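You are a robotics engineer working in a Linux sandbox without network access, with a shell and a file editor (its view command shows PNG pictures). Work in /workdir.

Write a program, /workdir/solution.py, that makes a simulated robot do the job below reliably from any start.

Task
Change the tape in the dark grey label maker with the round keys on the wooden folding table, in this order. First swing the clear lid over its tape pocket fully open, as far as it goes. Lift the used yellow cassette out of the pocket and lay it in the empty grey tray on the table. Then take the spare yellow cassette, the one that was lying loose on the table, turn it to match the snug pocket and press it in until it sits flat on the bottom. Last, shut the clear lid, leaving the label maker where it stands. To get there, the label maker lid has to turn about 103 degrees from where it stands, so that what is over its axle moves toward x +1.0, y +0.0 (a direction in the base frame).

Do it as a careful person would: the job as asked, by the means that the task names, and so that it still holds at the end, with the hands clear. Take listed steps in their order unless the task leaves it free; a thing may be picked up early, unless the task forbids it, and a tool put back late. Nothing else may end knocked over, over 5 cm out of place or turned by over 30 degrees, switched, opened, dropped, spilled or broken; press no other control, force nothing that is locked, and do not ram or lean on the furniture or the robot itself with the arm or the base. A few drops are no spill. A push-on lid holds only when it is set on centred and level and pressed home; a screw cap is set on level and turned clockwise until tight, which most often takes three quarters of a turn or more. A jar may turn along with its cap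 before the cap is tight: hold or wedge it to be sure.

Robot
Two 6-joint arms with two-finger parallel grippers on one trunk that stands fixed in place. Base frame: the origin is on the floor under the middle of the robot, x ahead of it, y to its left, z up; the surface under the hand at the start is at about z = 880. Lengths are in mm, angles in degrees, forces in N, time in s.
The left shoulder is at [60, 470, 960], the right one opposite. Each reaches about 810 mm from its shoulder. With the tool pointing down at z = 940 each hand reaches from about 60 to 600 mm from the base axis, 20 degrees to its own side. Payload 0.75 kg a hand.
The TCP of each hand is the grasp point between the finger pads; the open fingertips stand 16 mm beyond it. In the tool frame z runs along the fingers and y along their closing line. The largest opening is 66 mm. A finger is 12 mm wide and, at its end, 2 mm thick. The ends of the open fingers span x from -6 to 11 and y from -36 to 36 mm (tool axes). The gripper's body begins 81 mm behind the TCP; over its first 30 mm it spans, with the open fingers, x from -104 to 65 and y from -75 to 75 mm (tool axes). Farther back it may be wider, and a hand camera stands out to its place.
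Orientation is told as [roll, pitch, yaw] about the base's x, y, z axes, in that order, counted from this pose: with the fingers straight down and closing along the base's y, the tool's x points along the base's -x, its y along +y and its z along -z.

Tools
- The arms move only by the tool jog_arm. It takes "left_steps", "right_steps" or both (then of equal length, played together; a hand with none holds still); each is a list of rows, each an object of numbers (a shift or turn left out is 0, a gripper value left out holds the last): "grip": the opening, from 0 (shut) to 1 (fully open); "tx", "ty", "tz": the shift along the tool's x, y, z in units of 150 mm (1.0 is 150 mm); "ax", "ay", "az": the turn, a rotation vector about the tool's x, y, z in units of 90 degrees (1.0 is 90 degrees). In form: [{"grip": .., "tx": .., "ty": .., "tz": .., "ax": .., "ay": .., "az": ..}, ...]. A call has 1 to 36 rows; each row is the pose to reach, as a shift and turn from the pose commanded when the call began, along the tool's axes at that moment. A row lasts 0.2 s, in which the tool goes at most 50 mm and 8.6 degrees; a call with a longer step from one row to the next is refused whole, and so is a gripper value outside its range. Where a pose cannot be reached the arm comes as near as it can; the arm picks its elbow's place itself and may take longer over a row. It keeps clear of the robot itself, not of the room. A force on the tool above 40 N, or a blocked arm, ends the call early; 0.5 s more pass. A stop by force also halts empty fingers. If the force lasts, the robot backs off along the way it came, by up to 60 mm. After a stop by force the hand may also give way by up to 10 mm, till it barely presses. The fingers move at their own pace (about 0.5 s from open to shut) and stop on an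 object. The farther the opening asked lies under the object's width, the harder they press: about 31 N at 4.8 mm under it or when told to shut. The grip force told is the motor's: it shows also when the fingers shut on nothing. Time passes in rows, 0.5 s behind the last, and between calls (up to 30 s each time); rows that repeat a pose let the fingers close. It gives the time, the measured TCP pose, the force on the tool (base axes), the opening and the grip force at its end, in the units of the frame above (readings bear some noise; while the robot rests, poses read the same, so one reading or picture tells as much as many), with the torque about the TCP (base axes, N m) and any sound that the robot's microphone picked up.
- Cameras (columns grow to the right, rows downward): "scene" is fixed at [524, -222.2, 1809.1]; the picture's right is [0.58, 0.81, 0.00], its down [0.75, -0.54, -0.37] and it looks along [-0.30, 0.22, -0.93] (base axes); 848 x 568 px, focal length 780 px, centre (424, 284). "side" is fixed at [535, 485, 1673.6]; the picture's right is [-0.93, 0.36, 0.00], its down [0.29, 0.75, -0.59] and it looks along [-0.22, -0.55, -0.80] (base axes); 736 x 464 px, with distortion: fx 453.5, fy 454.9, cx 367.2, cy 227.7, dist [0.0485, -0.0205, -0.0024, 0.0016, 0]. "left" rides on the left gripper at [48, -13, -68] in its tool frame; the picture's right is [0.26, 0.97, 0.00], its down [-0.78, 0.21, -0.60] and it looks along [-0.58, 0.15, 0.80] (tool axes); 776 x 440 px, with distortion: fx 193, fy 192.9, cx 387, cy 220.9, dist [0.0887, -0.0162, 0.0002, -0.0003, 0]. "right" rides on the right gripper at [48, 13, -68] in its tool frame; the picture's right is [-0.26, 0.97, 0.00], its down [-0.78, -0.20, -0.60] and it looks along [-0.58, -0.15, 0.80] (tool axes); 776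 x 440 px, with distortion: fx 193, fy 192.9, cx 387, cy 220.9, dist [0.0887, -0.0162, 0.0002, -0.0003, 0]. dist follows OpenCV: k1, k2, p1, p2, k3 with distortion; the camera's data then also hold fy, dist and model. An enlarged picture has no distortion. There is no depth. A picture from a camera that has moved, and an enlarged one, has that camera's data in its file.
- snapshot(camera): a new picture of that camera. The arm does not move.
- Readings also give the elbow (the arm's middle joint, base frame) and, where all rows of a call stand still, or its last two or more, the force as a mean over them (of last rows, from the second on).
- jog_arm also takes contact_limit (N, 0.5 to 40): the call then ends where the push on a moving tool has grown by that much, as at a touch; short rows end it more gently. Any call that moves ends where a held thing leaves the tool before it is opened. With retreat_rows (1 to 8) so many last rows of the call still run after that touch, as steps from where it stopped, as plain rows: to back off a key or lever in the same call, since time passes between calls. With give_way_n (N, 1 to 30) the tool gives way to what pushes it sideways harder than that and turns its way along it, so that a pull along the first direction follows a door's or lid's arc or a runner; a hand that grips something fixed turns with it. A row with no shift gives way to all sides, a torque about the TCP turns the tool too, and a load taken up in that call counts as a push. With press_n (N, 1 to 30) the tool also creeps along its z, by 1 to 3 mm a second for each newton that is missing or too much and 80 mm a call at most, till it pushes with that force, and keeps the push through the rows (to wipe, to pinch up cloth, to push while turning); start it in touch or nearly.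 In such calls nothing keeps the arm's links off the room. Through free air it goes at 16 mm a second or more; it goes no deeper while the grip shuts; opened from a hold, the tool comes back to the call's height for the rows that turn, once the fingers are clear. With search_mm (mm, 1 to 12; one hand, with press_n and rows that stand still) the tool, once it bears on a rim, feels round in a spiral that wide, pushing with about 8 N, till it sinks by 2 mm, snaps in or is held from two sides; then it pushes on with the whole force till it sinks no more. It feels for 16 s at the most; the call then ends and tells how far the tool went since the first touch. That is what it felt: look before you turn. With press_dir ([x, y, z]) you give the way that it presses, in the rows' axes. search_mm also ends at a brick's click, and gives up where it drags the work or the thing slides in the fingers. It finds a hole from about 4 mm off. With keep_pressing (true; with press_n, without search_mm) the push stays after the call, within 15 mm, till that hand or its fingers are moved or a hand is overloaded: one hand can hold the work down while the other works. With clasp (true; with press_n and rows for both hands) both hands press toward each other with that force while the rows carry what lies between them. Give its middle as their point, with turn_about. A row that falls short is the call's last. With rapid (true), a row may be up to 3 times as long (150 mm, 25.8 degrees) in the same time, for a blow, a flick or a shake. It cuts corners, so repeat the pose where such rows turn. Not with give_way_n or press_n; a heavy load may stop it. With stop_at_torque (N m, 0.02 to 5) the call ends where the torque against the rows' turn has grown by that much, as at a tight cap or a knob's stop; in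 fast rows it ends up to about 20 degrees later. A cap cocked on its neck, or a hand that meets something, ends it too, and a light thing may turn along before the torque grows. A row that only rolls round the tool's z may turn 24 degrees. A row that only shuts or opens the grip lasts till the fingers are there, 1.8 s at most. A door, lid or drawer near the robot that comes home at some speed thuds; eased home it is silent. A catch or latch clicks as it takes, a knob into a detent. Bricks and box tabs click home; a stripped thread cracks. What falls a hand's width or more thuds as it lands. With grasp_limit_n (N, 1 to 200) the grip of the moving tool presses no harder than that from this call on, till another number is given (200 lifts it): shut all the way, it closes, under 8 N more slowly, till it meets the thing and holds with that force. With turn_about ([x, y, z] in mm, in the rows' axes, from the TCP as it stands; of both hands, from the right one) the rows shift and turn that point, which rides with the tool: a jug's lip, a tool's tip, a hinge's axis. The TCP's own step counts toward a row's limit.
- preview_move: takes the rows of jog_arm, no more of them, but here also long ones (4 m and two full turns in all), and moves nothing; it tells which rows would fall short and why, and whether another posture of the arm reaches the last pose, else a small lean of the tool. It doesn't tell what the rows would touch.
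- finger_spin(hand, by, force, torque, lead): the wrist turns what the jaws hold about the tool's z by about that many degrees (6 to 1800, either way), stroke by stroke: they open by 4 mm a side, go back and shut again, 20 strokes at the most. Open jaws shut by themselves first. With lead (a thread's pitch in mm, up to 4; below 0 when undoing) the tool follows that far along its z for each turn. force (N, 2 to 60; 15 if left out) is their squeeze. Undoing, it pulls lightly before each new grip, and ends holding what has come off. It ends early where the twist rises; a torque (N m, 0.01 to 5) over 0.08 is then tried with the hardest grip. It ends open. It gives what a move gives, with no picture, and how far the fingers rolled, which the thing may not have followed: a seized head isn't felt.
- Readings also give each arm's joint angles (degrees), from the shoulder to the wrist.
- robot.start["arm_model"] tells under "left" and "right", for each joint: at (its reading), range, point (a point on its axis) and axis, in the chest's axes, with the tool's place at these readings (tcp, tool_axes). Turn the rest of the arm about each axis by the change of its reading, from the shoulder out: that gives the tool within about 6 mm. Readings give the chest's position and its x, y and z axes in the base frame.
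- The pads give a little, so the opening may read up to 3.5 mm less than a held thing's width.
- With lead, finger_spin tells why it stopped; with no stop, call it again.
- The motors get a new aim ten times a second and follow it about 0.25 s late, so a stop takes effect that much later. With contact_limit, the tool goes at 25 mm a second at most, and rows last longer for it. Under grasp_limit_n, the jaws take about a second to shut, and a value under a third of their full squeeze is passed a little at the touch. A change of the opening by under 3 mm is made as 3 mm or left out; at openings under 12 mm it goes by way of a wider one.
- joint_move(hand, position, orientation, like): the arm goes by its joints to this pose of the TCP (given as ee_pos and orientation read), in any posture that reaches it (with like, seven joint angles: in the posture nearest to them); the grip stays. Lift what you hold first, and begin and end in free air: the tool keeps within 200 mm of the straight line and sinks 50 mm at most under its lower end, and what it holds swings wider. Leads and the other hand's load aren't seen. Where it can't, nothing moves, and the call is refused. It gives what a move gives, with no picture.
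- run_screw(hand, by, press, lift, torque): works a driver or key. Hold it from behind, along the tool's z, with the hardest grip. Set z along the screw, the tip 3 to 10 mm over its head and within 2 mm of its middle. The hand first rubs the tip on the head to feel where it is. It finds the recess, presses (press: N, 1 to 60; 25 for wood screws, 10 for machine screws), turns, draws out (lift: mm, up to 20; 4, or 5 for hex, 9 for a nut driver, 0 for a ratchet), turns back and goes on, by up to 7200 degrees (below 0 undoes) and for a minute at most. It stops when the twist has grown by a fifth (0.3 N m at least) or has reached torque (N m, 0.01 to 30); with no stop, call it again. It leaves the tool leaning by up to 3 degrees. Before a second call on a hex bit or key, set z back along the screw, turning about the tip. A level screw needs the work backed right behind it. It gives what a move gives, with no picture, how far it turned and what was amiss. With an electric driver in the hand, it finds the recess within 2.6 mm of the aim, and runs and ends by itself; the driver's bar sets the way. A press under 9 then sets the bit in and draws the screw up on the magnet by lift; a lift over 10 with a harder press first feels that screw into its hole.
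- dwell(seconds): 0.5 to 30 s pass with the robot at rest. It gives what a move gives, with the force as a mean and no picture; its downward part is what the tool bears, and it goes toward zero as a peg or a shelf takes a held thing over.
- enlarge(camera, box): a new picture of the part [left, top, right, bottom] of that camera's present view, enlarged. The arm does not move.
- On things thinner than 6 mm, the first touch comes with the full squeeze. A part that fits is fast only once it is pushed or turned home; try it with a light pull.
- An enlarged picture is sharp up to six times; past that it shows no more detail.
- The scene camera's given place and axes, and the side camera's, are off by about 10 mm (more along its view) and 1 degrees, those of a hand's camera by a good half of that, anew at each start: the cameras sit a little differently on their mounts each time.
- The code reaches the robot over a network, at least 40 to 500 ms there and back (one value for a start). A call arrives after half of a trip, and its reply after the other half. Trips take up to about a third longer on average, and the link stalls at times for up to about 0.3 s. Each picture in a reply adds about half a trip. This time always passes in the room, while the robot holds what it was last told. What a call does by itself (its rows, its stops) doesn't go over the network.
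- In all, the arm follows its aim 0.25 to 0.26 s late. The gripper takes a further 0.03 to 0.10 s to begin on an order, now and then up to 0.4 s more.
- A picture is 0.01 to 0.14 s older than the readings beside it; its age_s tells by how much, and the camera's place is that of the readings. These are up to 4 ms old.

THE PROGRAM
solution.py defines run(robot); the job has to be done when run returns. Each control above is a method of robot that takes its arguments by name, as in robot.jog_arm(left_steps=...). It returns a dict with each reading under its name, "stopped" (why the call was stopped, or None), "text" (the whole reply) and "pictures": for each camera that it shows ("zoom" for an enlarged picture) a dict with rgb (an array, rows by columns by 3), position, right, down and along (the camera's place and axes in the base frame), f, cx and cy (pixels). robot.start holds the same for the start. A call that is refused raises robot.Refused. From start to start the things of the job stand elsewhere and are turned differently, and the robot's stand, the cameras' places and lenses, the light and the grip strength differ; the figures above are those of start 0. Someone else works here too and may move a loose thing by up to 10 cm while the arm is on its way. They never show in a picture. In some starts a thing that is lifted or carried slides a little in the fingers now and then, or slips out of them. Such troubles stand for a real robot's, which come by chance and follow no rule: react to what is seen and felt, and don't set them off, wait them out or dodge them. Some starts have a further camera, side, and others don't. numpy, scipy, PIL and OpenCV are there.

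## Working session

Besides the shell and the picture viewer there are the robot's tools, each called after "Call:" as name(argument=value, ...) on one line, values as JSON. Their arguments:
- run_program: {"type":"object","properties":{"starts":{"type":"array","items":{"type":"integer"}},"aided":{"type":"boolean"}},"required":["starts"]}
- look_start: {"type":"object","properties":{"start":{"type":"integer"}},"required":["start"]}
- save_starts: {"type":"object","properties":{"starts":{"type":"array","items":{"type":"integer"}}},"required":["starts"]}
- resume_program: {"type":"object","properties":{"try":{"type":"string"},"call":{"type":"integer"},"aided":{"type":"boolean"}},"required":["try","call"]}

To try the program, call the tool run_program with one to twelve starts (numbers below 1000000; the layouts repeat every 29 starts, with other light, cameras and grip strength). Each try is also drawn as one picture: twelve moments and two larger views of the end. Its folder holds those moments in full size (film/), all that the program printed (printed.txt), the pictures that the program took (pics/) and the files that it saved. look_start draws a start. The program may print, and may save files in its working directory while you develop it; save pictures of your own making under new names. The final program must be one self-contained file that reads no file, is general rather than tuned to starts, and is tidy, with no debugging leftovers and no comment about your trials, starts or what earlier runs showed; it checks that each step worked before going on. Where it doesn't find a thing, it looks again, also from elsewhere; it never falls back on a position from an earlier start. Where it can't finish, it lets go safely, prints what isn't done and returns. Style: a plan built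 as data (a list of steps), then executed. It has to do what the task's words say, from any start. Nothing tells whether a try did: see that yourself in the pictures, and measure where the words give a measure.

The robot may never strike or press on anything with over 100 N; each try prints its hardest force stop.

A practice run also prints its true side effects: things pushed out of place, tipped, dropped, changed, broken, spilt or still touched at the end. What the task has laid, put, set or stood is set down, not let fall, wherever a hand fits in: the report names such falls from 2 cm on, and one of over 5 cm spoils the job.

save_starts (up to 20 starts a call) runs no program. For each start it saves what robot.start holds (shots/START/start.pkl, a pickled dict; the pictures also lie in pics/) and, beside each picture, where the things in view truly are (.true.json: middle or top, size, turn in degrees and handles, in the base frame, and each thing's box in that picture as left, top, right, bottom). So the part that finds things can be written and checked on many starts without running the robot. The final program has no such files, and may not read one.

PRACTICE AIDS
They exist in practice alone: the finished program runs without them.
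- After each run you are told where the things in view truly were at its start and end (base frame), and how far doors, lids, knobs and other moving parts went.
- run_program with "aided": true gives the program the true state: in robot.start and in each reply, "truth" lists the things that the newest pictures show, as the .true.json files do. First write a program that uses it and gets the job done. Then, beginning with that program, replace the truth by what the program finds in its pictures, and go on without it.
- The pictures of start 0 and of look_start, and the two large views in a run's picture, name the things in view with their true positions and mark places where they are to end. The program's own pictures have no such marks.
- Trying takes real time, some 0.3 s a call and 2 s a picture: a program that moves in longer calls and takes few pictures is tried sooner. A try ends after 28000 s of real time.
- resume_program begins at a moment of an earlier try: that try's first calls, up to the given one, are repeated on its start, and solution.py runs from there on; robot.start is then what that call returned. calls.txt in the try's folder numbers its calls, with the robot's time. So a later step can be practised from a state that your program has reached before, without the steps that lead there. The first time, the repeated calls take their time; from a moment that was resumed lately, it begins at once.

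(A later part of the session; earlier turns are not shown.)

```bash
cd /workdir/dev && cat p1.py p2.py p3.py > ../solution.py && cp ../solution.py final_v5.py && awk 'length>120' ../solution.py | wc -l && python - <<'E'
import random
random.seed(5)
for L in ([0,3,4,5,6,8,9,13,15,17,20,21],[22,23,24,25,26,27,28,16,10,14,19,7]):
    print([29*random.randrange(1600,34000)+l for l in L])
E
```

```text
0
[638319, 289133, 751278, 387097, 802030, 702504, 941987, 846059, 749491, 666002, 922858, 550093]
[73972, 844967, 488877, 783779, 942845, 283067, 663113, 95687, 902490, 195445, 153980, 399685]
```

Call:
run_program(starts=[638319,289133,751278,387097,802030,702504,941987,846059,749491,666002,922858,550093])

```text
start 638319: the program ran to its end; ended at 268 s after 193 calls; force stops 0; side effects: none; picture: runs/032_start638319/film.png
truly, at the start (base frame, mm): label maker lid middle [458.0, 100.0, 925.0], turned to -0.0 degrees (shut 0.0, open 105.0); label tape cassette middle [460.0, 100.0, 905.0], turned -90.0 degrees; odds and ends tray middle [311.0, -193.0, 895.0], turned -128.0 degrees; spare tape cassette middle [398.0, 282.0, 889.0], turned -17.0 degrees; label maker tape bay top [460.0, 100.0, 896.0], turned -90.0 degrees; label maker power key middle [322.0, 135.0, 923.0], slid to -0.0 (shut 0.0, open 4.0); label maker socks key middle [357.0, 140.0, 923.0], slid to -0.0 (shut 0.0, open 4.0); label maker towels key middle [357.0, 100.0, 923.0], slid to -0.0 (shut 0.0, open 4.0); label maker print key middle [322.0, 65.0, 923.0], slid to -0.0 (shut 0.0, open 4.0); label maker sheets key middle [357.0, 60.0, 923.0], slid to -0.0 (shut 0.0, open 4.0); label maker middle [400.0, 60.0, 900.0], turned -90.0 degrees; stain brush middle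 [520.0, 290.0, 897.0], turned -80.0 degrees; label maker cord middle [610.0, 112.0, 890.0]; sponge middle [520.0, 420.0, 896.0]; label maker plug middle [640.0, 225.0, 894.0], turned 0.0 degrees; brass door key middle [635.0, 295.0, 881.0], turned -70.0 degrees
truly, at the end (base frame, mm): label maker lid middle [458.0, 101.0, 925.0], turned to -0.0 degrees (shut 0.0, open 105.0); label tape cassette middle [308.0, -189.0, 893.0], turned -159.0 degrees; odds and ends tray middle [309.0, -188.0, 895.0], turned -128.0 degrees; spare tape cassette middle [461.0, 101.0, 905.0], turned -91.0 degrees; label maker tape bay top [460.0, 101.0, 896.0], turned -90.0 degrees; label maker power key middle [322.0, 135.0, 923.0], slid to -0.0 (shut 0.0, open 4.0); label maker socks key middle [357.0, 141.0, 923.0], slid to -0.0 (shut 0.0, open 4.0); label maker towels key middle [357.0, 101.0, 923.0], slid to -0.0 (shut 0.0, open 4.0); label maker print key middle [322.0, 65.0, 923.0], slid to -0.0 (shut 0.0, open 4.0); yellow dishcloth middle [343.0, -402.0, 881.0], its own corners [[249.0, -308.0, 881.0], [236.0, -476.0, 881.0], [432.0, -492.0, 883.0], [446.0, -325.0, 881.0]], 100% lying open; label maker sheets key middle [357.0, 61.0, 923.0], slid to -0.0 (shut 0.0, open 4.0); label maker middle [400.0, 61.0, 900.0], turned -90.0 degrees; stain brush middle [520.0, 290.0, 897.0], turned -80.0 degrees; kitchen scale tare button middle [514.0, -335.0, 899.0], slid to -0.0 (shut 0.0, open 2.0); sponge middle [520.0, 420.0, 896.0]
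truly, parts that move: label maker lid turns from 0 (shut) to 105 (open) degrees: -0 at the start, -0 to 105 on the way, -0 at the end; label maker power key slides from 0 (shut) to 4 (open) mm: -0 at the start, -0 to -0 on the way, -0 at the end; label maker socks key slides from 0 (shut) to 4 (open) mm: -0 at the start, -0 to -0 on the way, -0 at the end; label maker towels key slides from 0 (shut) to 4 (open) mm: -0 at the start, -0 to -0 on the way, -0 at the end; label maker print key slides from 0 (shut) to 4 (open) mm: -0 at the start, -0 to -0 on the way, -0 at the end; label maker sheets key slides from 0 (shut) to 4 (open) mm: -0 at the start, -0 to -0 on the way, -0 at the end; kitchen scale tare button slides from 0 (shut) to 2 (open) mm: -0 at the start, -0 to -0 on the way, -0 at the end; stain kit drawer slides from 0 (shut) to 336 (open) mm: 0 at the start, 0 to 0 on the way, 0 at the end
lay the used cassette in the tray: the right hand does not see the used where it was
lay the used cassette in the tray: not done yet
The tape is changed and the lid is shut.

start 289133: the program ran to its end; ended at 262 s after 171 calls; force stops 0; side effects: none; picture: runs/032_start289133/film.png
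truly, at the start (base frame, mm): label maker lid middle [458.0, 50.0, 925.0], turned to -0.0 degrees (shut 0.0, open 105.0); label tape cassette middle [460.0, 50.0, 905.0], turned -90.0 degrees; odds and ends tray middle [358.0, -246.0, 895.0], turned -143.0 degrees; spare tape cassette middle [352.0, 239.0, 889.0], turned -5.0 degrees; label maker tape bay top [460.0, 50.0, 896.0], turned -90.0 degrees; label maker power key middle [322.0, 85.0, 923.0], slid to -0.0 (shut 0.0, open 4.0); label maker socks key middle [357.0, 90.0, 923.0], slid to -0.0 (shut 0.0, open 4.0); label maker print key middle [322.0, 15.0, 923.0], slid to -0.0 (shut 0.0, open 4.0); label maker towels key middle [357.0, 50.0, 923.0], slid to -0.0 (shut 0.0, open 4.0); label maker sheets key middle [357.0, 10.0, 923.0], slid to -0.0 (shut 0.0, open 4.0); label maker middle [400.0, 10.0, 900.0], turned -90.0 degrees; stain brush middle [520.0, 240.0, 897.0], turned -80.0 degrees; label maker cord middle [610.0, 62.0, 890.0]; sponge middle [520.0, 370.0, 896.0]; label maker plug middle [640.0, 175.0, 894.0], turned 0.0 degrees; kitchen scale tare button middle [514.0, -385.0, 899.0], slid to -0.0 (shut 0.0, open 2.0)
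truly, at the end (base frame, mm): label maker lid middle [456.0, 50.0, 925.0], turned to -0.0 degrees (shut 0.0, open 105.0); label tape cassette middle [359.0, -246.0, 893.0], turned -84.0 degrees; odds and ends tray middle [358.0, -246.0, 895.0], turned -143.0 degrees; spare tape cassette middle [459.0, 49.0, 905.0], turned -90.0 degrees; label maker tape bay top [459.0, 50.0, 896.0], turned -90.0 degrees; label maker power key middle [320.0, 85.0, 923.0], slid to -0.0 (shut 0.0, open 4.0); label maker socks key middle [355.0, 90.0, 923.0], slid to -0.0 (shut 0.0, open 4.0); label maker towels key middle [356.0, 50.0, 923.0], slid to -0.0 (shut 0.0, open 4.0); yellow dishcloth middle [343.0, -452.0, 881.0], its own corners [[249.0, -358.0, 881.0], [236.0, -526.0, 881.0], [432.0, -542.0, 883.0], [446.0, -375.0, 881.0]], 100% lying open; label maker print key middle [321.0, 15.0, 923.0], slid to -0.0 (shut 0.0, open 4.0); label maker sheets key middle [356.0, 10.0, 923.0], slid to -0.0 (shut 0.0, open 4.0); label maker middle [399.0, 10.0, 900.0], turned -90.0 degrees; stain brush middle [520.0, 240.0, 897.0], turned -80.0 degrees; sponge middle [520.0, 370.0, 896.0]; kitchen scale tare button middle [514.0, -385.0, 899.0], slid to -0.0 (shut 0.0, open 2.0); stain kit drawer middle [447.0, 260.0, 750.0], slid to 0.0 (shut 0.0, open 336.0)
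truly, parts that move: label maker lid turns from 0 (shut) to 105 (open) degrees: -0 at the start, -0 to 105 on the way, -0 at the end; label maker power key slides from 0 (shut) to 4 (open) mm: -0 at the start, -0 to -0 on the way, -0 at the end; label maker socks key slides from 0 (shut) to 4 (open) mm: -0 at the start, -0 to -0 on the way, -0 at the end; label maker print key slides from 0 (shut) to 4 (open) mm: -0 at the start, -0 to -0 on the way, -0 at the end; label maker towels key slides from 0 (shut) to 4 (open) mm: -0 at the start, -0 to -0 on the way, -0 at the end; label maker sheets key slides from 0 (shut) to 4 (open) mm: -0 at the start, -0 to -0 on the way, -0 at the end; kitchen scale tare button slides from 0 (shut) to 2 (open) mm: -0 at the start, -0 to -0 on the way, -0 at the end; stain kit drawer slides from 0 (shut) to 336 (open) mm: 0 at the start, 0 to 0 on the way, 0 at the end
The tape is changed and the lid is shut.

start 751278: the program ran to its end; ended at 233 s after 173 calls; force stops 0; side effects: none; picture: runs/032_start751278/film.png
truly, at the start (base frame, mm): label maker lid middle [458.0, 50.0, 925.0], turned to -0.0 degrees (shut 0.0, open 105.0); label tape cassette middle [460.0, 50.0, 905.0], turned -90.0 degrees; odds and ends tray middle [309.0, -247.0, 895.0], turned -168.0 degrees; spare tape cassette middle [387.0, 266.0, 889.0], turned -50.0 degrees; label maker tape bay top [460.0, 50.0, 896.0], turned -90.0 degrees; label maker power key middle [322.0, 85.0, 923.0], slid to -0.0 (shut 0.0, open 4.0); label maker socks key middle [357.0, 90.0, 923.0], slid to -0.0 (shut 0.0, open 4.0); label maker towels key middle [357.0, 50.0, 923.0], slid to -0.0 (shut 0.0, open 4.0); label maker print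 key middle [322.0, 15.0, 923.0], slid to -0.0 (shut 0.0, open 4.0); label maker sheets key middle [357.0, 10.0, 923.0], slid to -0.0 (shut 0.0, open 4.0); label maker middle [400.0, 10.0, 900.0], turned -90.0 degrees; stain brush middle [520.0, 240.0, 897.0], turned -80.0 degrees; sock drawer middle [447.0, -180.0, 750.0], slid to -0.0 (shut 0.0, open 336.0); sponge middle [520.0, 370.0, 896.0]; label maker cord middle [610.0, 62.0, 890.0]; yellow dishcloth middle [343.0, -452.0, 881.0], its own corners [[249.0, -358.0, 881.0], [236.0, -526.0, 881.0], [432.0, -542.0, 883.0], [446.0, -375.0, 881.0]], 100% lying open
truly, at the end (base frame, mm): label maker lid middle [460.0, 52.0, 925.0], turned to -0.0 degrees (shut 0.0, open 105.0); label tape cassette middle [308.0, -251.0, 893.0], turned -79.0 degrees; odds and ends tray middle [304.0, -248.0, 895.0], turned -168.0 degrees; spare tape cassette middle [463.0, 51.0, 905.0], turned -91.0 degrees; label maker tape bay top [462.0, 52.0, 896.0], turned -90.0 degrees; label maker power key middle [324.0, 87.0, 923.0], slid to -0.0 (shut 0.0, open 4.0); label maker socks key middle [359.0, 92.0, 923.0], slid to -0.0 (shut 0.0, open 4.0); label maker towels key middle [359.0, 52.0, 923.0], slid to -0.0 (shut 0.0, open 4.0); yellow dishcloth middle [343.0, -452.0, 881.0], its own corners [[249.0, -358.0, 881.0], [236.0, -526.0, 881.0], [432.0, -542.0, 883.0], [446.0, -375.0, 881.0]], 100% lying open; label maker print key middle [324.0, 17.0, 923.0], slid to -0.0 (shut 0.0, open 4.0); label maker sheets key middle [359.0, 12.0, 923.0], slid to -0.0 (shut 0.0, open 4.0); label maker middle [402.0, 12.0, 900.0], turned -90.0 degrees; stain brush middle [520.0, 240.0, 897.0], turned -80.0 degrees; sponge middle [520.0, 370.0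, 896.0]; kitchen scale tare button middle [514.0, -385.0, 899.0], slid to -0.0 (shut 0.0, open 2.0); stain kit drawer middle [447.0, 260.0, 750.0], slid to 0.0 (shut 0.0, open 336.0)
truly, parts that move: label maker lid turns from 0 (shut) to 105 (open) degrees: -0 at the start, -0 to 105 on the way, -0 at the end; label maker power key slides from 0 (shut) to 4 (open) mm: -0 at the start, -0 to -0 on the way, -0 at the end; label maker socks key slides from 0 (shut) to 4 (open) mm: -0 at the start, -0 to -0 on the way, -0 at the end; label maker towels key slides from 0 (shut) to 4 (open) mm: -0 at the start, -0 to -0 on the way, -0 at the end; label maker print key slides from 0 (shut) to 4 (open) mm: -0 at the start, -0 to -0 on the way, -0 at the end; label maker sheets key slides from 0 (shut) to 4 (open) mm: -0 at the start, -0 to -0 on the way, -0 at the end; sock drawer slides from 0 (shut) to 336 (open) mm: -0 at the start, -0 to -0 on the way, -0 at the end; kitchen scale tare button slides from 0 (shut) to 2 (open) mm: -0 at the start, -0 to -0 on the way, -0 at the end
The tape is changed and the lid is shut.

start 387097: the program ran to its end; ended at 265 s after 173 calls; force stops 0; side effects: none; picture: runs/032_start387097/film.png
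truly, at the start (base frame, mm): label maker lid middle [458.0, 50.0, 925.0], turned to -0.0 degrees (shut 0.0, open 105.0); label tape cassette middle [460.0, 50.0, 905.0], turned -90.0 degrees; odds and ends tray middle [347.0, -230.0, 895.0], turned -62.0 degrees; spare tape cassette middle [443.0, 312.0, 889.0], turned 4.0 degrees; label maker tape bay top [460.0, 50.0, 896.0], turned -90.0 degrees; label maker power key middle [322.0, 85.0, 923.0], slid to -0.0 (shut 0.0, open 4.0); label maker socks key middle [357.0, 90.0, 923.0], slid to -0.0 (shut 0.0, open 4.0); label maker print key middle [322.0, 15.0, 923.0], slid to -0.0 (shut 0.0, open 4.0); label maker towels key middle [357.0, 50.0, 923.0], slid to -0.0 (shut 0.0, open 4.0); label maker sheets key middle [357.0, 10.0, 923.0], slid to -0.0 (shut 0.0, open 4.0); label maker middle [400.0, 10.0, 900.0], turned -90.0 degrees; stain brush middle [520.0, 240.0, 897.0], turned -80.0 degrees; sponge middle [520.0, 370.0, 896.0]; label maker cord middle [610.0, 62.0, 890.0]; label maker plug middle [640.0, 175.0, 894.0], turned 0.0 degrees; brass door key middle [635.0, 245.0, 881.0], turned -70.0 degrees
truly, at the end (base frame, mm): label maker lid middle [457.0, 48.0, 925.0], turned to -0.0 degrees (shut 0.0, open 105.0); label tape cassette middle [343.0, -231.0, 893.0], turned -92.0 degrees; odds and ends tray middle [342.0, -230.0, 895.0], turned -61.0 degrees; spare tape cassette middle [461.0, 48.0, 905.0], turned -90.0 degrees; label maker tape bay top [459.0, 48.0, 896.0], turned -90.0 degrees; label maker power key middle [321.0, 84.0, 923.0], slid to -0.0 (shut 0.0, open 4.0); label maker socks key middle [356.0, 89.0, 923.0], slid to -0.0 (shut 0.0, open 4.0); label maker towels key middle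 [356.0, 49.0, 923.0], slid to -0.0 (shut 0.0, open 4.0); yellow dishcloth middle [343.0, -452.0, 881.0], its own corners [[249.0, -358.0, 881.0], [236.0, -526.0, 881.0], [432.0, -542.0, 883.0], [446.0, -375.0, 881.0]], 100% lying open; label maker print key middle [321.0, 14.0, 923.0], slid to -0.0 (shut 0.0, open 4.0); label maker sheets key middle [356.0, 9.0, 923.0], slid to -0.0 (shut 0.0, open 4.0); label maker middle [399.0, 9.0, 900.0], turned -90.0 degrees; stain brush middle [520.0, 240.0, 897.0], turned -80.0 degrees; sponge middle [520.0, 370.0, 896.0]; kitchen scale tare button middle [514.0, -385.0, 899.0], slid to -0.0 (shut 0.0, open 2.0); stain kit drawer middle [447.0, 260.0, 750.0], slid to 0.0 (shut 0.0, open 336.0)
truly, parts that move: label maker lid turns from 0 (shut) to 105 (open) degrees: -0 at the start, -0 to 105 on the way, -0 at the end; label maker power key slides from 0 (shut) to 4 (open) mm: -0 at the start, -0 to -0 on the way, -0 at the end; label maker socks key slides from 0 (shut) to 4 (open) mm: -0 at the start, -0 to -0 on the way, -0 at the end; label maker print key slides from 0 (shut) to 4 (open) mm: -0 at the start, -0 to -0 on the way, -0 at the end; label maker towels key slides from 0 (shut) to 4 (open) mm: -0 at the start, -0 to -0 on the way, -0 at the end; label maker sheets key slides from 0 (shut) to 4 (open) mm: -0 at the start, -0 to -0 on the way, -0 at the end; kitchen scale tare button slides from 0 (shut) to 2 (open) mm: -0 at the start, -0 to -0 on the way, -0 at the end; stain kit drawer slides from 0 (shut) to 336 (open) mm: 0 at the start, 0 to 0 on the way, 0 at the end
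The tape is changed and the lid is shut.

start 802030: the program ran to its end; ended at 229 s after 179 calls; force stops 0; side effects: none; picture: runs/032_start802030/film.png
truly, at the start (base frame, mm): label maker lid middle [508.0, 50.0, 925.0], turned to -0.0 degrees (shut 0.0, open 105.0); label tape cassette middle [510.0, 50.0, 905.0], turned -90.0 degrees; odds and ends tray middle [378.0, -253.0, 895.0], turned 157.0 degrees; spare tape cassette middle [481.0, 174.0, 889.0], turned 154.0 degrees; label maker tape bay top [510.0, 50.0, 896.0], turned -90.0 degrees; label maker power key middle [372.0, 85.0, 923.0], slid to -0.0 (shut 0.0, open 4.0); label maker socks key middle [407.0, 90.0, 923.0], slid to -0.0 (shut 0.0, open 4.0); label maker print key middle [372.0, 15.0, 923.0], slid to -0.0 (shut 0.0, open 4.0); label maker towels key middle [407.0, 50.0, 923.0], slid to -0.0 (shut 0.0, open 4.0); label maker sheets key middle [407.0, 10.0, 923.0], slid to -0.0 (shut 0.0, open 4.0); label maker middle [450.0, 10.0, 900.0], turned -90.0 degrees; stain brush middle [570.0, 240.0, 897.0], turned -80.0 degrees; yellow dishcloth middle [393.0, -452.0, 881.0], its own corners [[299.0, -358.0, 881.0], [286.0, -526.0, 881.0], [482.0, -542.0, 883.0], [496.0, -375.0, 881.0]], 100% lying open; sponge middle [570.0, 370.0, 896.0]; kitchen scale tare button middle [564.0, -385.0, 899.0], slid to -0.0 (shut 0.0, open 2.0); label maker cord middle [660.0, 62.0, 890.0]
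truly, at the end (base frame, mm): label maker lid middle [509.0, 47.0, 925.0], turned to -0.0 degrees (shut 0.0, open 105.0); label tape cassette middle [378.0, -252.0, 893.0], turned -83.0 degrees; odds and ends tray middle [378.0, -253.0, 895.0], turned 157.0 degrees; spare tape cassette middle [511.0, 47.0, 905.0], turned -91.0 degrees; label maker tape bay top [511.0, 47.0, 896.0], turned -91.0 degrees; label maker power key middle [373.0, 85.0, 923.0], slid to -0.0 (shut 0.0, open 4.0); label maker socks key middle [409.0, 89.0, 923.0], slid to -0.0 (shut 0.0, open 4.0); yellow dishcloth middle [393.0, -452.0, 881.0], its own corners [[299.0, -358.0, 881.0], [286.0, -526.0, 881.0], [482.0, -542.0, 883.0], [496.0, -375.0, 881.0]], 100% lying open; label maker towels key middle [408.0, 49.0, 923.0], slid to -0.0 (shut 0.0, open 4.0); label maker print key middle [372.0, 15.0, 923.0], slid to -0.0 (shut 0.0, open 4.0); label maker sheets key middle [407.0, 9.0, 923.0], slid to -0.0 (shut 0.0, open 4.0); label maker middle [450.0, 8.0, 900.0], turned -91.0 degrees; stain brush middle [570.0, 240.0, 897.0], turned -80.0 degrees
truly, parts that move: label maker lid turns from 0 (shut) to 105 (open) degrees: -0 at the start, -0 to 105 on the way, -0 at the end; label maker power key slides from 0 (shut) to 4 (open) mm: -0 at the start, -0 to -0 on the way, -0 at the end; label maker socks key slides from 0 (shut) to 4 (open) mm: -0 at the start, -0 to -0 on the way, -0 at the end; label maker print key slides from 0 (shut) to 4 (open) mm: -0 at the start, -0 to -0 on the way, -0 at the end; label maker towels key slides from 0 (shut) to 4 (open) mm: -0 at the start, -0 to -0 on the way, -0 at the end; label maker sheets key slides from 0 (shut) to 4 (open) mm: -0 at the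 start, -0 to -0 on the way, -0 at the end; kitchen scale tare button slides from 0 (shut) to 2 (open) mm: -0 at the start, -0 to -0 on the way, -0 at the end
The tape is changed and the lid is shut.

start 702504: the program ran to its end; ended at 330 s after 193 calls; force stops 0; side effects: none; picture: runs/032_start702504/film.png
truly, at the start (base frame, mm): label maker lid middle [458.0, 50.0, 925.0], turned to -0.0 degrees (shut 0.0, open 105.0); label tape cassette middle [460.0, 50.0, 905.0], turned -90.0 degrees; odds and ends tray middle [324.0, -241.0, 895.0], turned 22.0 degrees; spare tape cassette middle [358.0, 237.0, 889.0], turned 152.0 degrees; label maker tape bay top [460.0, 50.0, 896.0], turned -90.0 degrees; label maker print key middle [322.0, 15.0, 923.0], slid to -0.0 (shut 0.0, open 4.0); label maker sheets key middle [357.0, 10.0, 923.0], slid to -0.0 (shut 0.0, open 4.0); label maker power key middle [322.0, 85.0, 923.0], slid to -0.0 (shut 0.0, open 4.0); label maker socks key middle [357.0, 90.0, 923.0], slid to -0.0 (shut 0.0, open 4.0); label maker towels key middle [357.0, 50.0, 923.0], slid to -0.0 (shut 0.0, open 4.0); label maker middle [400.0, 10.0, 900.0], turned -90.0 degrees; stain brush middle [520.0, 240.0, 897.0], turned -80.0 degrees; sponge middle [520.0, 370.0, 896.0]; label maker cord middle [610.0, 62.0, 890.0]; label maker plug middle [640.0, 175.0, 894.0], turned 0.0 degrees; yellow dishcloth middle [343.0, -452.0, 881.0], its own corners [[249.0, -358.0, 881.0], [236.0, -526.0, 881.0], [432.0, -542.0, 883.0], [446.0, -375.0, 881.0]], 100% lying open
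truly, at the end (base frame, mm): label maker lid middle [458.0, 50.0, 925.0], turned to -0.0 degrees (shut 0.0, open 105.0); label tape cassette middle [325.0, -243.0, 893.0], turned -98.0 degrees; odds and ends tray middle [323.0, -242.0, 895.0], turned 22.0 degrees; spare tape cassette middle [460.0, 52.0, 905.0], turned 90.0 degrees; label maker tape bay top [460.0, 50.0, 896.0], turned -90.0 degrees; label maker power key middle [322.0, 86.0, 923.0], slid to -0.0 (shut 0.0, open 4.0); label maker socks key middle [357.0, 90.0, 923.0], slid to -0.0 (shut 0.0, open 4.0); label maker towels key middle [357.0, 50.0, 923.0], slid to -0.0 (shut 0.0, open 4.0); yellow dishcloth middle [343.0, -452.0, 881.0], its own corners [[249.0, -358.0, 881.0], [236.0, -526.0, 881.0], [432.0, -542.0, 883.0], [446.0, -375.0, 881.0]], 100% lying open; label maker print key middle [322.0, 16.0, 923.0], slid to -0.0 (shut 0.0, open 4.0); label maker sheets key middle [357.0, 10.0, 923.0], slid to -0.0 (shut 0.0, open 4.0); label maker middle [400.0, 10.0, 900.0], turned -90.0 degrees; stain brush middle [520.0, 240.0, 897.0], turned -80.0 degrees; sponge middle [520.0, 370.0, 896.0]; kitchen scale tare button middle [514.0, -385.0, 899.0], slid to -0.0 (shut 0.0, open 2.0)
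truly, parts that move: label maker lid turns from 0 (shut) to 105 (open) degrees: -0 at the start, -0 to 105 on the way, -0 at the end; label maker print key slides from 0 (shut) to 4 (open) mm: -0 at the start, -0 to -0 on the way, -0 at the end; label maker sheets key slides from 0 (shut) to 4 (open) mm: -0 at the start, -0 to -0 on the way, -0 at the end; label maker power key slides from 0 (shut) to 4 (open) mm: -0 at the start, -0 to -0 on the way, -0 at the end; label maker socks key slides from 0 (shut) to 4 (open) mm: -0 at the start, -0 to -0 on the way, -0 at the end; label maker towels key slides from 0 (shut) to 4 (open) mm: -0 at the start, -0 to -0 on the way, -0 at the end; kitchen scale tare button slides from 0 (shut) to 2 (open) mm: -0 at the start, -0 to -0 on the way, -0 at the end
press the spare cassette flat: not done yet
The tape is changed and the lid is shut.

start 941987: the program ran to its end; ended at 273 s after 174 calls; force stops 0; side effects: none; picture: runs/032_start941987/film.png
truly, at the start (base frame, mm): label maker lid middle [458.0, -50.0, 925.0], turned to -0.0 degrees (shut 0.0, open 105.0); label tape cassette middle [460.0, -50.0, 905.0], turned -90.0 degrees; odds and ends tray middle [326.0, -333.0, 895.0], turned 82.0 degrees; spare tape cassette middle [412.0, 154.0, 889.0], turned -120.0 degrees; label maker tape bay top [460.0, -50.0, 896.0], turned -90.0 degrees; label maker power key middle [322.0, -15.0, 923.0], slid to -0.0 (shut 0.0, open 4.0); label maker socks key middle [357.0, -10.0, 923.0], slid to -0.0 (shut 0.0, open 4.0); label maker towels key middle [357.0, -50.0, 923.0], slid to -0.0 (shut 0.0, open 4.0); label maker sheets key middle [357.0, -90.0, 923.0], slid to -0.0 (shut 0.0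, open 4.0); label maker print key middle [322.0, -85.0, 923.0], slid to -0.0 (shut 0.0, open 4.0); label maker middle [400.0, -90.0, 900.0], turned -90.0 degrees; stain brush middle [520.0, 140.0, 897.0], turned -80.0 degrees; kitchen scale tare button middle [514.0, -485.0, 899.0], slid to -0.0 (shut 0.0, open 2.0); sponge middle [520.0, 270.0, 896.0]; kitchen scale middle [600.0, -430.0, 889.0], turned -90.0 degrees; yellow dishcloth middle [343.0, -552.0, 881.0], its own corners [[249.0, -458.0, 881.0], [236.0, -626.0, 881.0], [432.0, -642.0, 883.0], [446.0, -475.0, 881.0]], 100% lying open
truly, at the end (base frame, mm): label maker lid middle [457.0, -51.0, 925.0], turned to -0.0 degrees (shut 0.0, open 105.0); label tape cassette middle [326.0, -335.0, 893.0], turned -159.0 degrees; odds and ends tray middle [326.0, -333.0, 895.0], turned 82.0 degrees; spare tape cassette middle [460.0, -52.0, 905.0], turned 91.0 degrees; label maker tape bay top [460.0, -51.0, 896.0], turned -89.0 degrees; label maker print key middle [322.0, -87.0, 923.0], slid to -0.0 (shut 0.0, open 4.0); label maker sheets key middle [357.0, -92.0, 923.0], slid to -0.0 (shut 0.0, open 4.0); label maker towels key middle [357.0, -52.0, 923.0], slid to -0.0 (shut 0.0, open 4.0); label maker power key middle [321.0, -17.0, 923.0], slid to -0.0 (shut 0.0, open 4.0); label maker socks key middle [356.0, -12.0, 923.0], slid to -0.0 (shut 0.0, open 4.0); label maker middle [400.0, -91.0, 900.0], turned -89.0 degrees; yellow dishcloth middle [343.0, -552.0, 881.0], its own corners [[249.0, -458.0, 881.0], [236.0, -626.0, 881.0], [432.0, -642.0, 883.0], [446.0, -475.0, 881.0]], 100% lying open; sponge middle [520.0, 270.0, 896.0]; stain brush middle [520.0, 140.0, 897.0], turned -80.0 degrees; sock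 drawer middle [447.0, -280.0, 750.0], slid to -0.0 (shut 0.0, open 336.0)
truly, parts that move: label maker lid turns from 0 (shut) to 105 (open) degrees: -0 at the start, -0 to 105 on the way, -0 at the end; label maker power key slides from 0 (shut) to 4 (open) mm: -0 at the start, -0 to -0 on the way, -0 at the end; label maker socks key slides from 0 (shut) to 4 (open) mm: -0 at the start, -0 to -0 on the way, -0 at the end; label maker towels key slides from 0 (shut) to 4 (open) mm: -0 at the start, -0 to -0 on the way, -0 at the end; label maker sheets key slides from 0 (shut) to 4 (open) mm: -0 at the start, -0 to -0 on the way, -0 at the end; label maker print key slides from 0 (shut) to 4 (open) mm: -0 at the start, -0 to -0 on the way, -0 at the end; kitchen scale tare button slides from 0 (shut) to 2 (open) mm: -0 at the start, -0 to -0 on the way, -0 at the end; sock drawer slides from 0 (shut) to 336 (open) mm: -0 at the start, -0 to -0 on the way, -0 at the end
The tape is changed and the lid is shut.

start 846059: the program ran to its end; ended at 293 s after 183 calls; force stops 0; side effects: none; picture: runs/032_start846059/film.png
truly, at the start (base frame, mm): label maker lid middle [458.0, 50.0, 925.0], turned to -0.0 degrees (shut 0.0, open 105.0); label tape cassette middle [460.0, 50.0, 905.0], turned -90.0 degrees; odds and ends tray middle [308.0, -197.0, 895.0], turned -10.0 degrees; spare tape cassette middle [427.0, 195.0, 889.0], turned 3.0 degrees; label maker tape bay top [460.0, 50.0, 896.0], turned -90.0 degrees; label maker power key middle [322.0, 85.0, 923.0], slid to -0.0 (shut 0.0, open 4.0); label maker print key middle [322.0, 15.0, 923.0], slid to -0.0 (shut 0.0, open 4.0); label maker socks key middle [357.0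, 90.0, 923.0], slid to -0.0 (shut 0.0, open 4.0); label maker sheets key middle [357.0, 10.0, 923.0], slid to -0.0 (shut 0.0, open 4.0); label maker towels key middle [357.0, 50.0, 923.0], slid to -0.0 (shut 0.0, open 4.0); label maker middle [400.0, 10.0, 900.0], turned -90.0 degrees; stain brush middle [520.0, 240.0, 897.0], turned -80.0 degrees; sponge middle [520.0, 370.0, 896.0]; label maker cord middle [610.0, 62.0, 890.0]; label maker plug middle [640.0, 175.0, 894.0], turned 0.0 degrees; brass door key middle [635.0, 245.0, 881.0], turned -70.0 degrees
truly, at the end (base frame, mm): label maker lid middle [458.0, 49.0, 925.0], turned to -0.0 degrees (shut 0.0, open 105.0); label tape cassette middle [315.0, -198.0, 893.0], turned -101.0 degrees; odds and ends tray middle [308.0, -196.0, 895.0], turned -11.0 degrees; spare tape cassette middle [462.0, 48.0, 905.0], turned -91.0 degrees; label maker tape bay top [460.0, 49.0, 896.0], turned -90.0 degrees; label maker power key middle [322.0, 85.0, 923.0], slid to -0.0 (shut 0.0, open 4.0); label maker socks key middle [357.0, 90.0, 923.0], slid to -0.0 (shut 0.0, open 4.0); yellow dishcloth middle [343.0, -452.0, 881.0], its own corners [[249.0, -358.0, 881.0], [236.0, -526.0, 881.0], [432.0, -542.0, 883.0], [446.0, -375.0, 881.0]], 100% lying open; label maker towels key middle [357.0, 50.0, 923.0], slid to -0.0 (shut 0.0, open 4.0); label maker print key middle [322.0, 15.0, 923.0], slid to -0.0 (shut 0.0, open 4.0); label maker sheets key middle [357.0, 10.0, 923.0], slid to -0.0 (shut 0.0, open 4.0); label maker middle [400.0, 10.0, 900.0], turned -90.0 degrees; stain brush middle [520.0, 240.0, 897.0], turned -80.0 degrees; kitchen scale tare button middle [514.0, -385.0, 899.0], slid to -0.0 (shut 0.0,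 open 2.0); sponge middle [520.0, 370.0, 896.0]; stain kit drawer middle [447.0, 260.0, 750.0], slid to 0.0 (shut 0.0, open 336.0)
truly, parts that move: label maker lid turns from 0 (shut) to 105 (open) degrees: -0 at the start, -0 to 105 on the way, -0 at the end; label maker power key slides from 0 (shut) to 4 (open) mm: -0 at the start, -0 to -0 on the way, -0 at the end; label maker print key slides from 0 (shut) to 4 (open) mm: -0 at the start, -0 to -0 on the way, -0 at the end; label maker socks key slides from 0 (shut) to 4 (open) mm: -0 at the start, -0 to -0 on the way, -0 at the end; label maker sheets key slides from 0 (shut) to 4 (open) mm: -0 at the start, -0 to -0 on the way, -0 at the end; label maker towels key slides from 0 (shut) to 4 (open) mm: -0 at the start, -0 to -0 on the way, -0 at the end; kitchen scale tare button slides from 0 (shut) to 2 (open) mm: -0 at the start, -0 to -0 on the way, -0 at the end; stain kit drawer slides from 0 (shut) to 336 (open) mm: 0 at the start, 0 to 0 on the way, 0 at the end
The tape is changed and the lid is shut.

start 749491: the program ran to its end; ended at 249 s after 178 calls; force stops 0; side effects: none; picture: runs/032_start749491/film.png
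truly, at the start (base frame, mm): label maker lid middle [458.0, 50.0, 925.0], turned to -0.0 degrees (shut 0.0, open 105.0); label tape cassette middle [460.0, 50.0, 905.0], turned -90.0 degrees; odds and ends tray middle [307.0, -191.0, 895.0], turned -173.0 degrees; spare tape cassette middle [378.0, 330.0, 889.0], turned -14.0 degrees; label maker tape bay top [460.0, 50.0, 896.0], turned -90.0 degrees; label maker power key middle [322.0, 85.0, 923.0], slid to -0.0 (shut 0.0, open 4.0); label maker socks key middle [357.0, 90.0, 923.0], slid to -0.0 (shut 0.0, open 4.0); label maker towels key middle [357.0, 50.0, 923.0], slid to -0.0 (shut 0.0, open 4.0); label maker print key middle [322.0, 15.0, 923.0], slid to -0.0 (shut 0.0, open 4.0); label maker sheets key middle [357.0, 10.0, 923.0], slid to -0.0 (shut 0.0, open 4.0); label maker middle [400.0, 10.0, 900.0], turned -90.0 degrees; stain brush middle [520.0, 240.0, 897.0], turned -80.0 degrees; sock drawer middle [447.0, -180.0, 750.0], slid to -0.0 (shut 0.0, open 336.0); sponge middle [520.0, 370.0, 896.0]; label maker cord middle [610.0, 62.0, 890.0]; stain kit drawer middle [447.0, 260.0, 750.0], slid to 0.0 (shut 0.0, open 336.0)
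truly, at the end (base frame, mm): label maker lid middle [457.0, 49.0, 925.0], turned to -0.0 degrees (shut 0.0, open 105.0); label tape cassette middle [300.0, -192.0, 893.0], turned -83.0 degrees; odds and ends tray middle [300.0, -193.0, 895.0], turned -173.0 degrees; spare tape cassette middle [457.0, 50.0, 905.0], turned -90.0 degrees; label maker tape bay top [459.0, 49.0, 896.0], turned -90.0 degrees; label maker power key middle [321.0, 84.0, 923.0], slid to -0.0 (shut 0.0, open 4.0); label maker socks key middle [356.0, 89.0, 923.0], slid to -0.0 (shut 0.0, open 4.0); yellow dishcloth middle [343.0, -452.0, 881.0], its own corners [[249.0, -358.0, 881.0], [236.0, -526.0, 881.0], [432.0, -542.0, 883.0], [446.0, -375.0, 881.0]], 100% lying open; label maker towels key middle [356.0, 49.0, 923.0], slid to -0.0 (shut 0.0, open 4.0); label maker print key middle [321.0, 14.0, 923.0], slid to -0.0 (shut 0.0, open 4.0); label maker sheets key middle [356.0, 9.0, 923.0], slid to -0.0 (shut 0.0, open 4.0); label maker middle [399.0, 9.0, 900.0], turned -90.0 degrees; stain brush middle [520.0, 240.0, 897.0], turned -80.0 degrees; kitchen scale tare button middle [514.0, -385.0, 899.0], slid to -0.0 (shut 0.0, open 2.0); sponge middle [520.0, 370.0, 896.0]; stain kit drawer middle [447.0, 260.0, 750.0], slid to 0.0 (shut 0.0, open 336.0)
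truly, parts that move: label maker lid turns from 0 (shut) to 105 (open) degrees: -0 at the start, -0 to 105 on the way, -0 at the end; label maker power key slides from 0 (shut) to 4 (open) mm: -0 at the start, -0 to -0 on the way, -0 at the end; label maker socks key slides from 0 (shut) to 4 (open) mm: -0 at the start, -0 to -0 on the way, -0 at the end; label maker towels key slides from 0 (shut) to 4 (open) mm: -0 at the start, -0 to -0 on the way, -0 at the end; label maker print key slides from 0 (shut) to 4 (open) mm: -0 at the start, -0 to -0 on the way, -0 at the end; label maker sheets key slides from 0 (shut) to 4 (open) mm: -0 at the start, -0 to -0 on the way, -0 at the end; sock drawer slides from 0 (shut) to 336 (open) mm: -0 at the start, -0 to -0 on the way, -0 at the end; stain kit drawer slides from 0 (shut) to 336 (open) mm: 0 at the start, 0 to 0 on the way, 0 at the end
The tape is changed and the lid is shut.

start 666002: the program ran to its end; ended at 255 s after 173 calls; force stops 0; side effects: none; picture: runs/032_start666002/film.png
truly, at the start (base frame, mm): label maker lid middle [458.0, 50.0, 925.0], turned to -0.0 degrees (shut 0.0, open 105.0); label tape cassette middle [460.0, 50.0, 905.0], turned -90.0 degrees; odds and ends tray middle [364.0, -229.0, 895.0], turned 72.0 degrees; spare tape cassette middle [437.0, 248.0, 889.0], turned -64.0 degrees; label maker tape bay top [460.0, 50.0, 896.0], turned -90.0 degrees; label maker power key middle [322.0, 85.0, 923.0], slid to -0.0 (shut 0.0, open 4.0); label maker socks key middle [357.0, 90.0, 923.0], slid to -0.0 (shut 0.0, open 4.0); label maker print key middle [322.0, 15.0, 923.0], slid to -0.0 (shut 0.0, open 4.0); label maker towels key middle [357.0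, 50.0, 923.0], slid to -0.0 (shut 0.0, open 4.0); label maker sheets key middle [357.0, 10.0, 923.0], slid to -0.0 (shut 0.0, open 4.0); label maker middle [400.0, 10.0, 900.0], turned -90.0 degrees; stain brush middle [520.0, 240.0, 897.0], turned -80.0 degrees; sponge middle [520.0, 370.0, 896.0]; label maker cord middle [610.0, 62.0, 890.0]; label maker plug middle [640.0, 175.0, 894.0], turned 0.0 degrees; brass door key middle [635.0, 245.0, 881.0], turned -70.0 degrees
truly, at the end (base frame, mm): label maker lid middle [457.0, 49.0, 925.0], turned to -0.0 degrees (shut 0.0, open 105.0); label tape cassette middle [368.0, -230.0, 893.0], turned -109.0 degrees; odds and ends tray middle [367.0, -230.0, 895.0], turned 72.0 degrees; spare tape cassette middle [461.0, 48.0, 905.0], turned -91.0 degrees; label maker tape bay top [459.0, 49.0, 896.0], turned -90.0 degrees; label maker power key middle [322.0, 85.0, 923.0], slid to -0.0 (shut 0.0, open 4.0); label maker socks key middle [357.0, 90.0, 923.0], slid to -0.0 (shut 0.0, open 4.0); yellow dishcloth middle [343.0, -452.0, 881.0], its own corners [[249.0, -358.0, 881.0], [236.0, -526.0, 881.0], [432.0, -542.0, 883.0], [446.0, -375.0, 881.0]], 100% lying open; label maker towels key middle [356.0, 50.0, 923.0], slid to -0.0 (shut 0.0, open 4.0); label maker print key middle [321.0, 15.0, 923.0], slid to -0.0 (shut 0.0, open 4.0); label maker sheets key middle [356.0, 10.0, 923.0], slid to -0.0 (shut 0.0, open 4.0); label maker middle [399.0, 9.0, 900.0], turned -90.0 degrees; stain brush middle [520.0, 240.0, 897.0], turned -80.0 degrees; kitchen scale tare button middle [514.0, -385.0, 899.0], slid to -0.0 (shut 0.0, open 2.0); sponge middle [520.0, 370.0, 896.0]; stain kit drawer middle [447.0, 260.0, 750.0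], slid to 0.0 (shut 0.0, open 336.0)
truly, parts that move: label maker lid turns from 0 (shut) to 105 (open) degrees: -0 at the start, -0 to 105 on the way, -0 at the end; label maker power key slides from 0 (shut) to 4 (open) mm: -0 at the start, -0 to -0 on the way, -0 at the end; label maker socks key slides from 0 (shut) to 4 (open) mm: -0 at the start, -0 to -0 on the way, -0 at the end; label maker print key slides from 0 (shut) to 4 (open) mm: -0 at the start, -0 to -0 on the way, -0 at the end; label maker towels key slides from 0 (shut) to 4 (open) mm: -0 at the start, -0 to -0 on the way, -0 at the end; label maker sheets key slides from 0 (shut) to 4 (open) mm: -0 at the start, -0 to -0 on the way, -0 at the end; kitchen scale tare button slides from 0 (shut) to 2 (open) mm: -0 at the start, -0 to -0 on the way, -0 at the end; stain kit drawer slides from 0 (shut) to 336 (open) mm: 0 at the start, 0 to 0 on the way, 0 at the end
The tape is changed and the lid is shut.

start 922858: the program ran to its end; ended at 256 s after 179 calls; force stops 0; side effects: none; picture: runs/032_start922858/film.png
truly, at the start (base frame, mm): label maker lid middle [458.0, 50.0, 925.0], turned to -0.0 degrees (shut 0.0, open 105.0); label tape cassette middle [460.0, 50.0, 905.0], turned -90.0 degrees; odds and ends tray middle [311.0, -209.0, 895.0], turned -89.0 degrees; spare tape cassette middle [423.0, 347.0, 889.0], turned 129.0 degrees; label maker tape bay top [460.0, 50.0, 896.0], turned -90.0 degrees; label maker print key middle [322.0, 15.0, 923.0], slid to -0.0 (shut 0.0, open 4.0); label maker power key middle [322.0, 85.0, 923.0], slid to -0.0 (shut 0.0, open 4.0); label maker sheets key middle [357.0, 10.0, 923.0], slid to -0.0 (shut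 0.0, open 4.0); label maker socks key middle [357.0, 90.0, 923.0], slid to -0.0 (shut 0.0, open 4.0); label maker towels key middle [357.0, 50.0, 923.0], slid to -0.0 (shut 0.0, open 4.0); label maker middle [400.0, 10.0, 900.0], turned -90.0 degrees; stain brush middle [520.0, 240.0, 897.0], turned -80.0 degrees; sponge middle [520.0, 370.0, 896.0]; label maker cord middle [610.0, 62.0, 890.0]; label maker plug middle [640.0, 175.0, 894.0], turned 0.0 degrees; brass door key middle [635.0, 245.0, 881.0], turned -70.0 degrees
truly, at the end (base frame, mm): label maker lid middle [458.0, 48.0, 925.0], turned to -0.0 degrees (shut 0.0, open 105.0); label tape cassette middle [312.0, -208.0, 893.0], turned -89.0 degrees; odds and ends tray middle [311.0, -209.0, 895.0], turned -89.0 degrees; spare tape cassette middle [461.0, 48.0, 905.0], turned 90.0 degrees; label maker tape bay top [460.0, 48.0, 896.0], turned -90.0 degrees; label maker power key middle [323.0, 84.0, 923.0], slid to -0.0 (shut 0.0, open 4.0); label maker socks key middle [358.0, 89.0, 923.0], slid to -0.0 (shut 0.0, open 4.0); yellow dishcloth middle [343.0, -452.0, 881.0], its own corners [[249.0, -358.0, 881.0], [236.0, -526.0, 881.0], [432.0, -542.0, 883.0], [446.0, -375.0, 881.0]], 100% lying open; label maker towels key middle [357.0, 49.0, 923.0], slid to -0.0 (shut 0.0, open 4.0); label maker print key middle [322.0, 14.0, 923.0], slid to -0.0 (shut 0.0, open 4.0); label maker sheets key middle [357.0, 9.0, 923.0], slid to -0.0 (shut 0.0, open 4.0); label maker middle [400.0, 9.0, 900.0], turned -90.0 degrees; stain brush middle [520.0, 240.0, 897.0], turned -80.0 degrees; kitchen scale tare button middle [514.0, -385.0, 899.0], slid to -0.0 (shut 0.0, open 2.0); sponge middle [520.0, 370.0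, 896.0]; stain kit drawer middle [447.0, 260.0, 750.0], slid to 0.0 (shut 0.0, open 336.0)
truly, parts that move: label maker lid turns from 0 (shut) to 105 (open) degrees: -0 at the start, -0 to 105 on the way, -0 at the end; label maker print key slides from 0 (shut) to 4 (open) mm: -0 at the start, -0 to -0 on the way, -0 at the end; label maker power key slides from 0 (shut) to 4 (open) mm: -0 at the start, -0 to -0 on the way, -0 at the end; label maker sheets key slides from 0 (shut) to 4 (open) mm: -0 at the start, -0 to -0 on the way, -0 at the end; label maker socks key slides from 0 (shut) to 4 (open) mm: -0 at the start, -0 to -0 on the way, -0 at the end; label maker towels key slides from 0 (shut) to 4 (open) mm: -0 at the start, -0 to -0 on the way, -0 at the end; kitchen scale tare button slides from 0 (shut) to 2 (open) mm: -0 at the start, -0 to -0 on the way, -0 at the end; stain kit drawer slides from 0 (shut) to 336 (open) mm: 0 at the start, 0 to 0 on the way, 0 at the end
The tape is changed and the lid is shut.

start 550093: the program ran to its end; ended at 280 s after 208 calls; force stops 0; side effects: none; picture: runs/032_start550093/film.png
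truly, at the start (base frame, mm): label maker lid middle [458.0, 50.0, 925.0], turned to -0.0 degrees (shut 0.0, open 105.0); label tape cassette middle [460.0, 50.0, 905.0], turned -90.0 degrees; odds and ends tray middle [291.0, -240.0, 895.0], turned -179.0 degrees; spare tape cassette middle [380.0, 187.0, 889.0], turned -177.0 degrees; label maker tape bay top [460.0, 50.0, 896.0], turned -90.0 degrees; label maker power key middle [322.0, 85.0, 923.0], slid to -0.0 (shut 0.0, open 4.0); label maker socks key middle [357.0, 90.0, 923.0], slid to -0.0 (shut 0.0, open 4.0); label maker towels key middle [357.0, 50.0, 923.0], slid to -0.0 (shut 0.0, open 4.0); label maker print key middle [322.0, 15.0, 923.0], slid to -0.0 (shut 0.0, open 4.0); label maker sheets key middle [357.0, 10.0, 923.0], slid to -0.0 (shut 0.0, open 4.0); label maker middle [400.0, 10.0, 900.0], turned -90.0 degrees; stain brush middle [520.0, 240.0, 897.0], turned -80.0 degrees; sock drawer middle [447.0, -180.0, 750.0], slid to -0.0 (shut 0.0, open 336.0); label maker cord middle [610.0, 62.0, 890.0]; sponge middle [520.0, 370.0, 896.0]; stain kit drawer middle [447.0, 260.0, 750.0], slid to 0.0 (shut 0.0, open 336.0)
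truly, at the end (base frame, mm): label maker lid middle [458.0, 50.0, 925.0], turned to -0.0 degrees (shut 0.0, open 105.0); label tape cassette middle [276.0, -256.0, 893.0], turned -90.0 degrees; odds and ends tray middle [287.0, -239.0, 895.0], turned -180.0 degrees; spare tape cassette middle [462.0, 49.0, 905.0], turned -91.0 degrees; label maker tape bay top [460.0, 50.0, 896.0], turned -91.0 degrees; label maker power key middle [322.0, 87.0, 923.0], slid to -0.0 (shut 0.0, open 4.0); label maker socks key middle [358.0, 91.0, 923.0], slid to -0.0 (shut 0.0, open 4.0); yellow dishcloth middle [343.0, -452.0, 881.0], its own corners [[249.0, -358.0, 881.0], [236.0, -526.0, 881.0], [432.0, -542.0, 883.0], [446.0, -375.0, 881.0]], 100% lying open; label maker towels key middle [357.0, 51.0, 923.0], slid to -0.0 (shut 0.0, open 4.0); label maker print key middle [322.0, 17.0, 923.0], slid to -0.0 (shut 0.0, open 4.0); label maker sheets key middle [356.0, 11.0, 923.0], slid to -0.0 (shut 0.0, open 4.0); label maker middle [399.0, 11.0, 900.0], turned -91.0 degrees; stain brush middle [520.0, 240.0, 897.0], turned -80.0 degrees; kitchen scale tare button middle [514.0, -385.0, 899.0], slid to -0.0 (shut 0.0, open 2.0); sponge middle [520.0, 370.0, 896.0]; stain kit drawer middle [447.0, 260.0, 750.0], slid to 0.0 (shut 0.0, open 336.0)
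truly, parts that move: label maker lid turns from 0 (shut) to 105 (open) degrees: -0 at the start, -0 to 105 on the way, -0 at the end; label maker power key slides from 0 (shut) to 4 (open) mm: -0 at the start, -0 to -0 on the way, -0 at the end; label maker socks key slides from 0 (shut) to 4 (open) mm: -0 at the start, -0 to -0 on the way, -0 at the end; label maker towels key slides from 0 (shut) to 4 (open) mm: -0 at the start, -0 to -0 on the way, -0 at the end; label maker print key slides from 0 (shut) to 4 (open) mm: -0 at the start, -0 to -0 on the way, -0 at the end; label maker sheets key slides from 0 (shut) to 4 (open) mm: -0 at the start, -0 to -0 on the way, -0 at the end; sock drawer slides from 0 (shut) to 336 (open) mm: -0 at the start, -0 to -0 on the way, -0 at the end; stain kit drawer slides from 0 (shut) to 336 (open) mm: 0 at the start, 0 to 0 on the way, 0 at the end
The tape is changed and the lid is shut.
```

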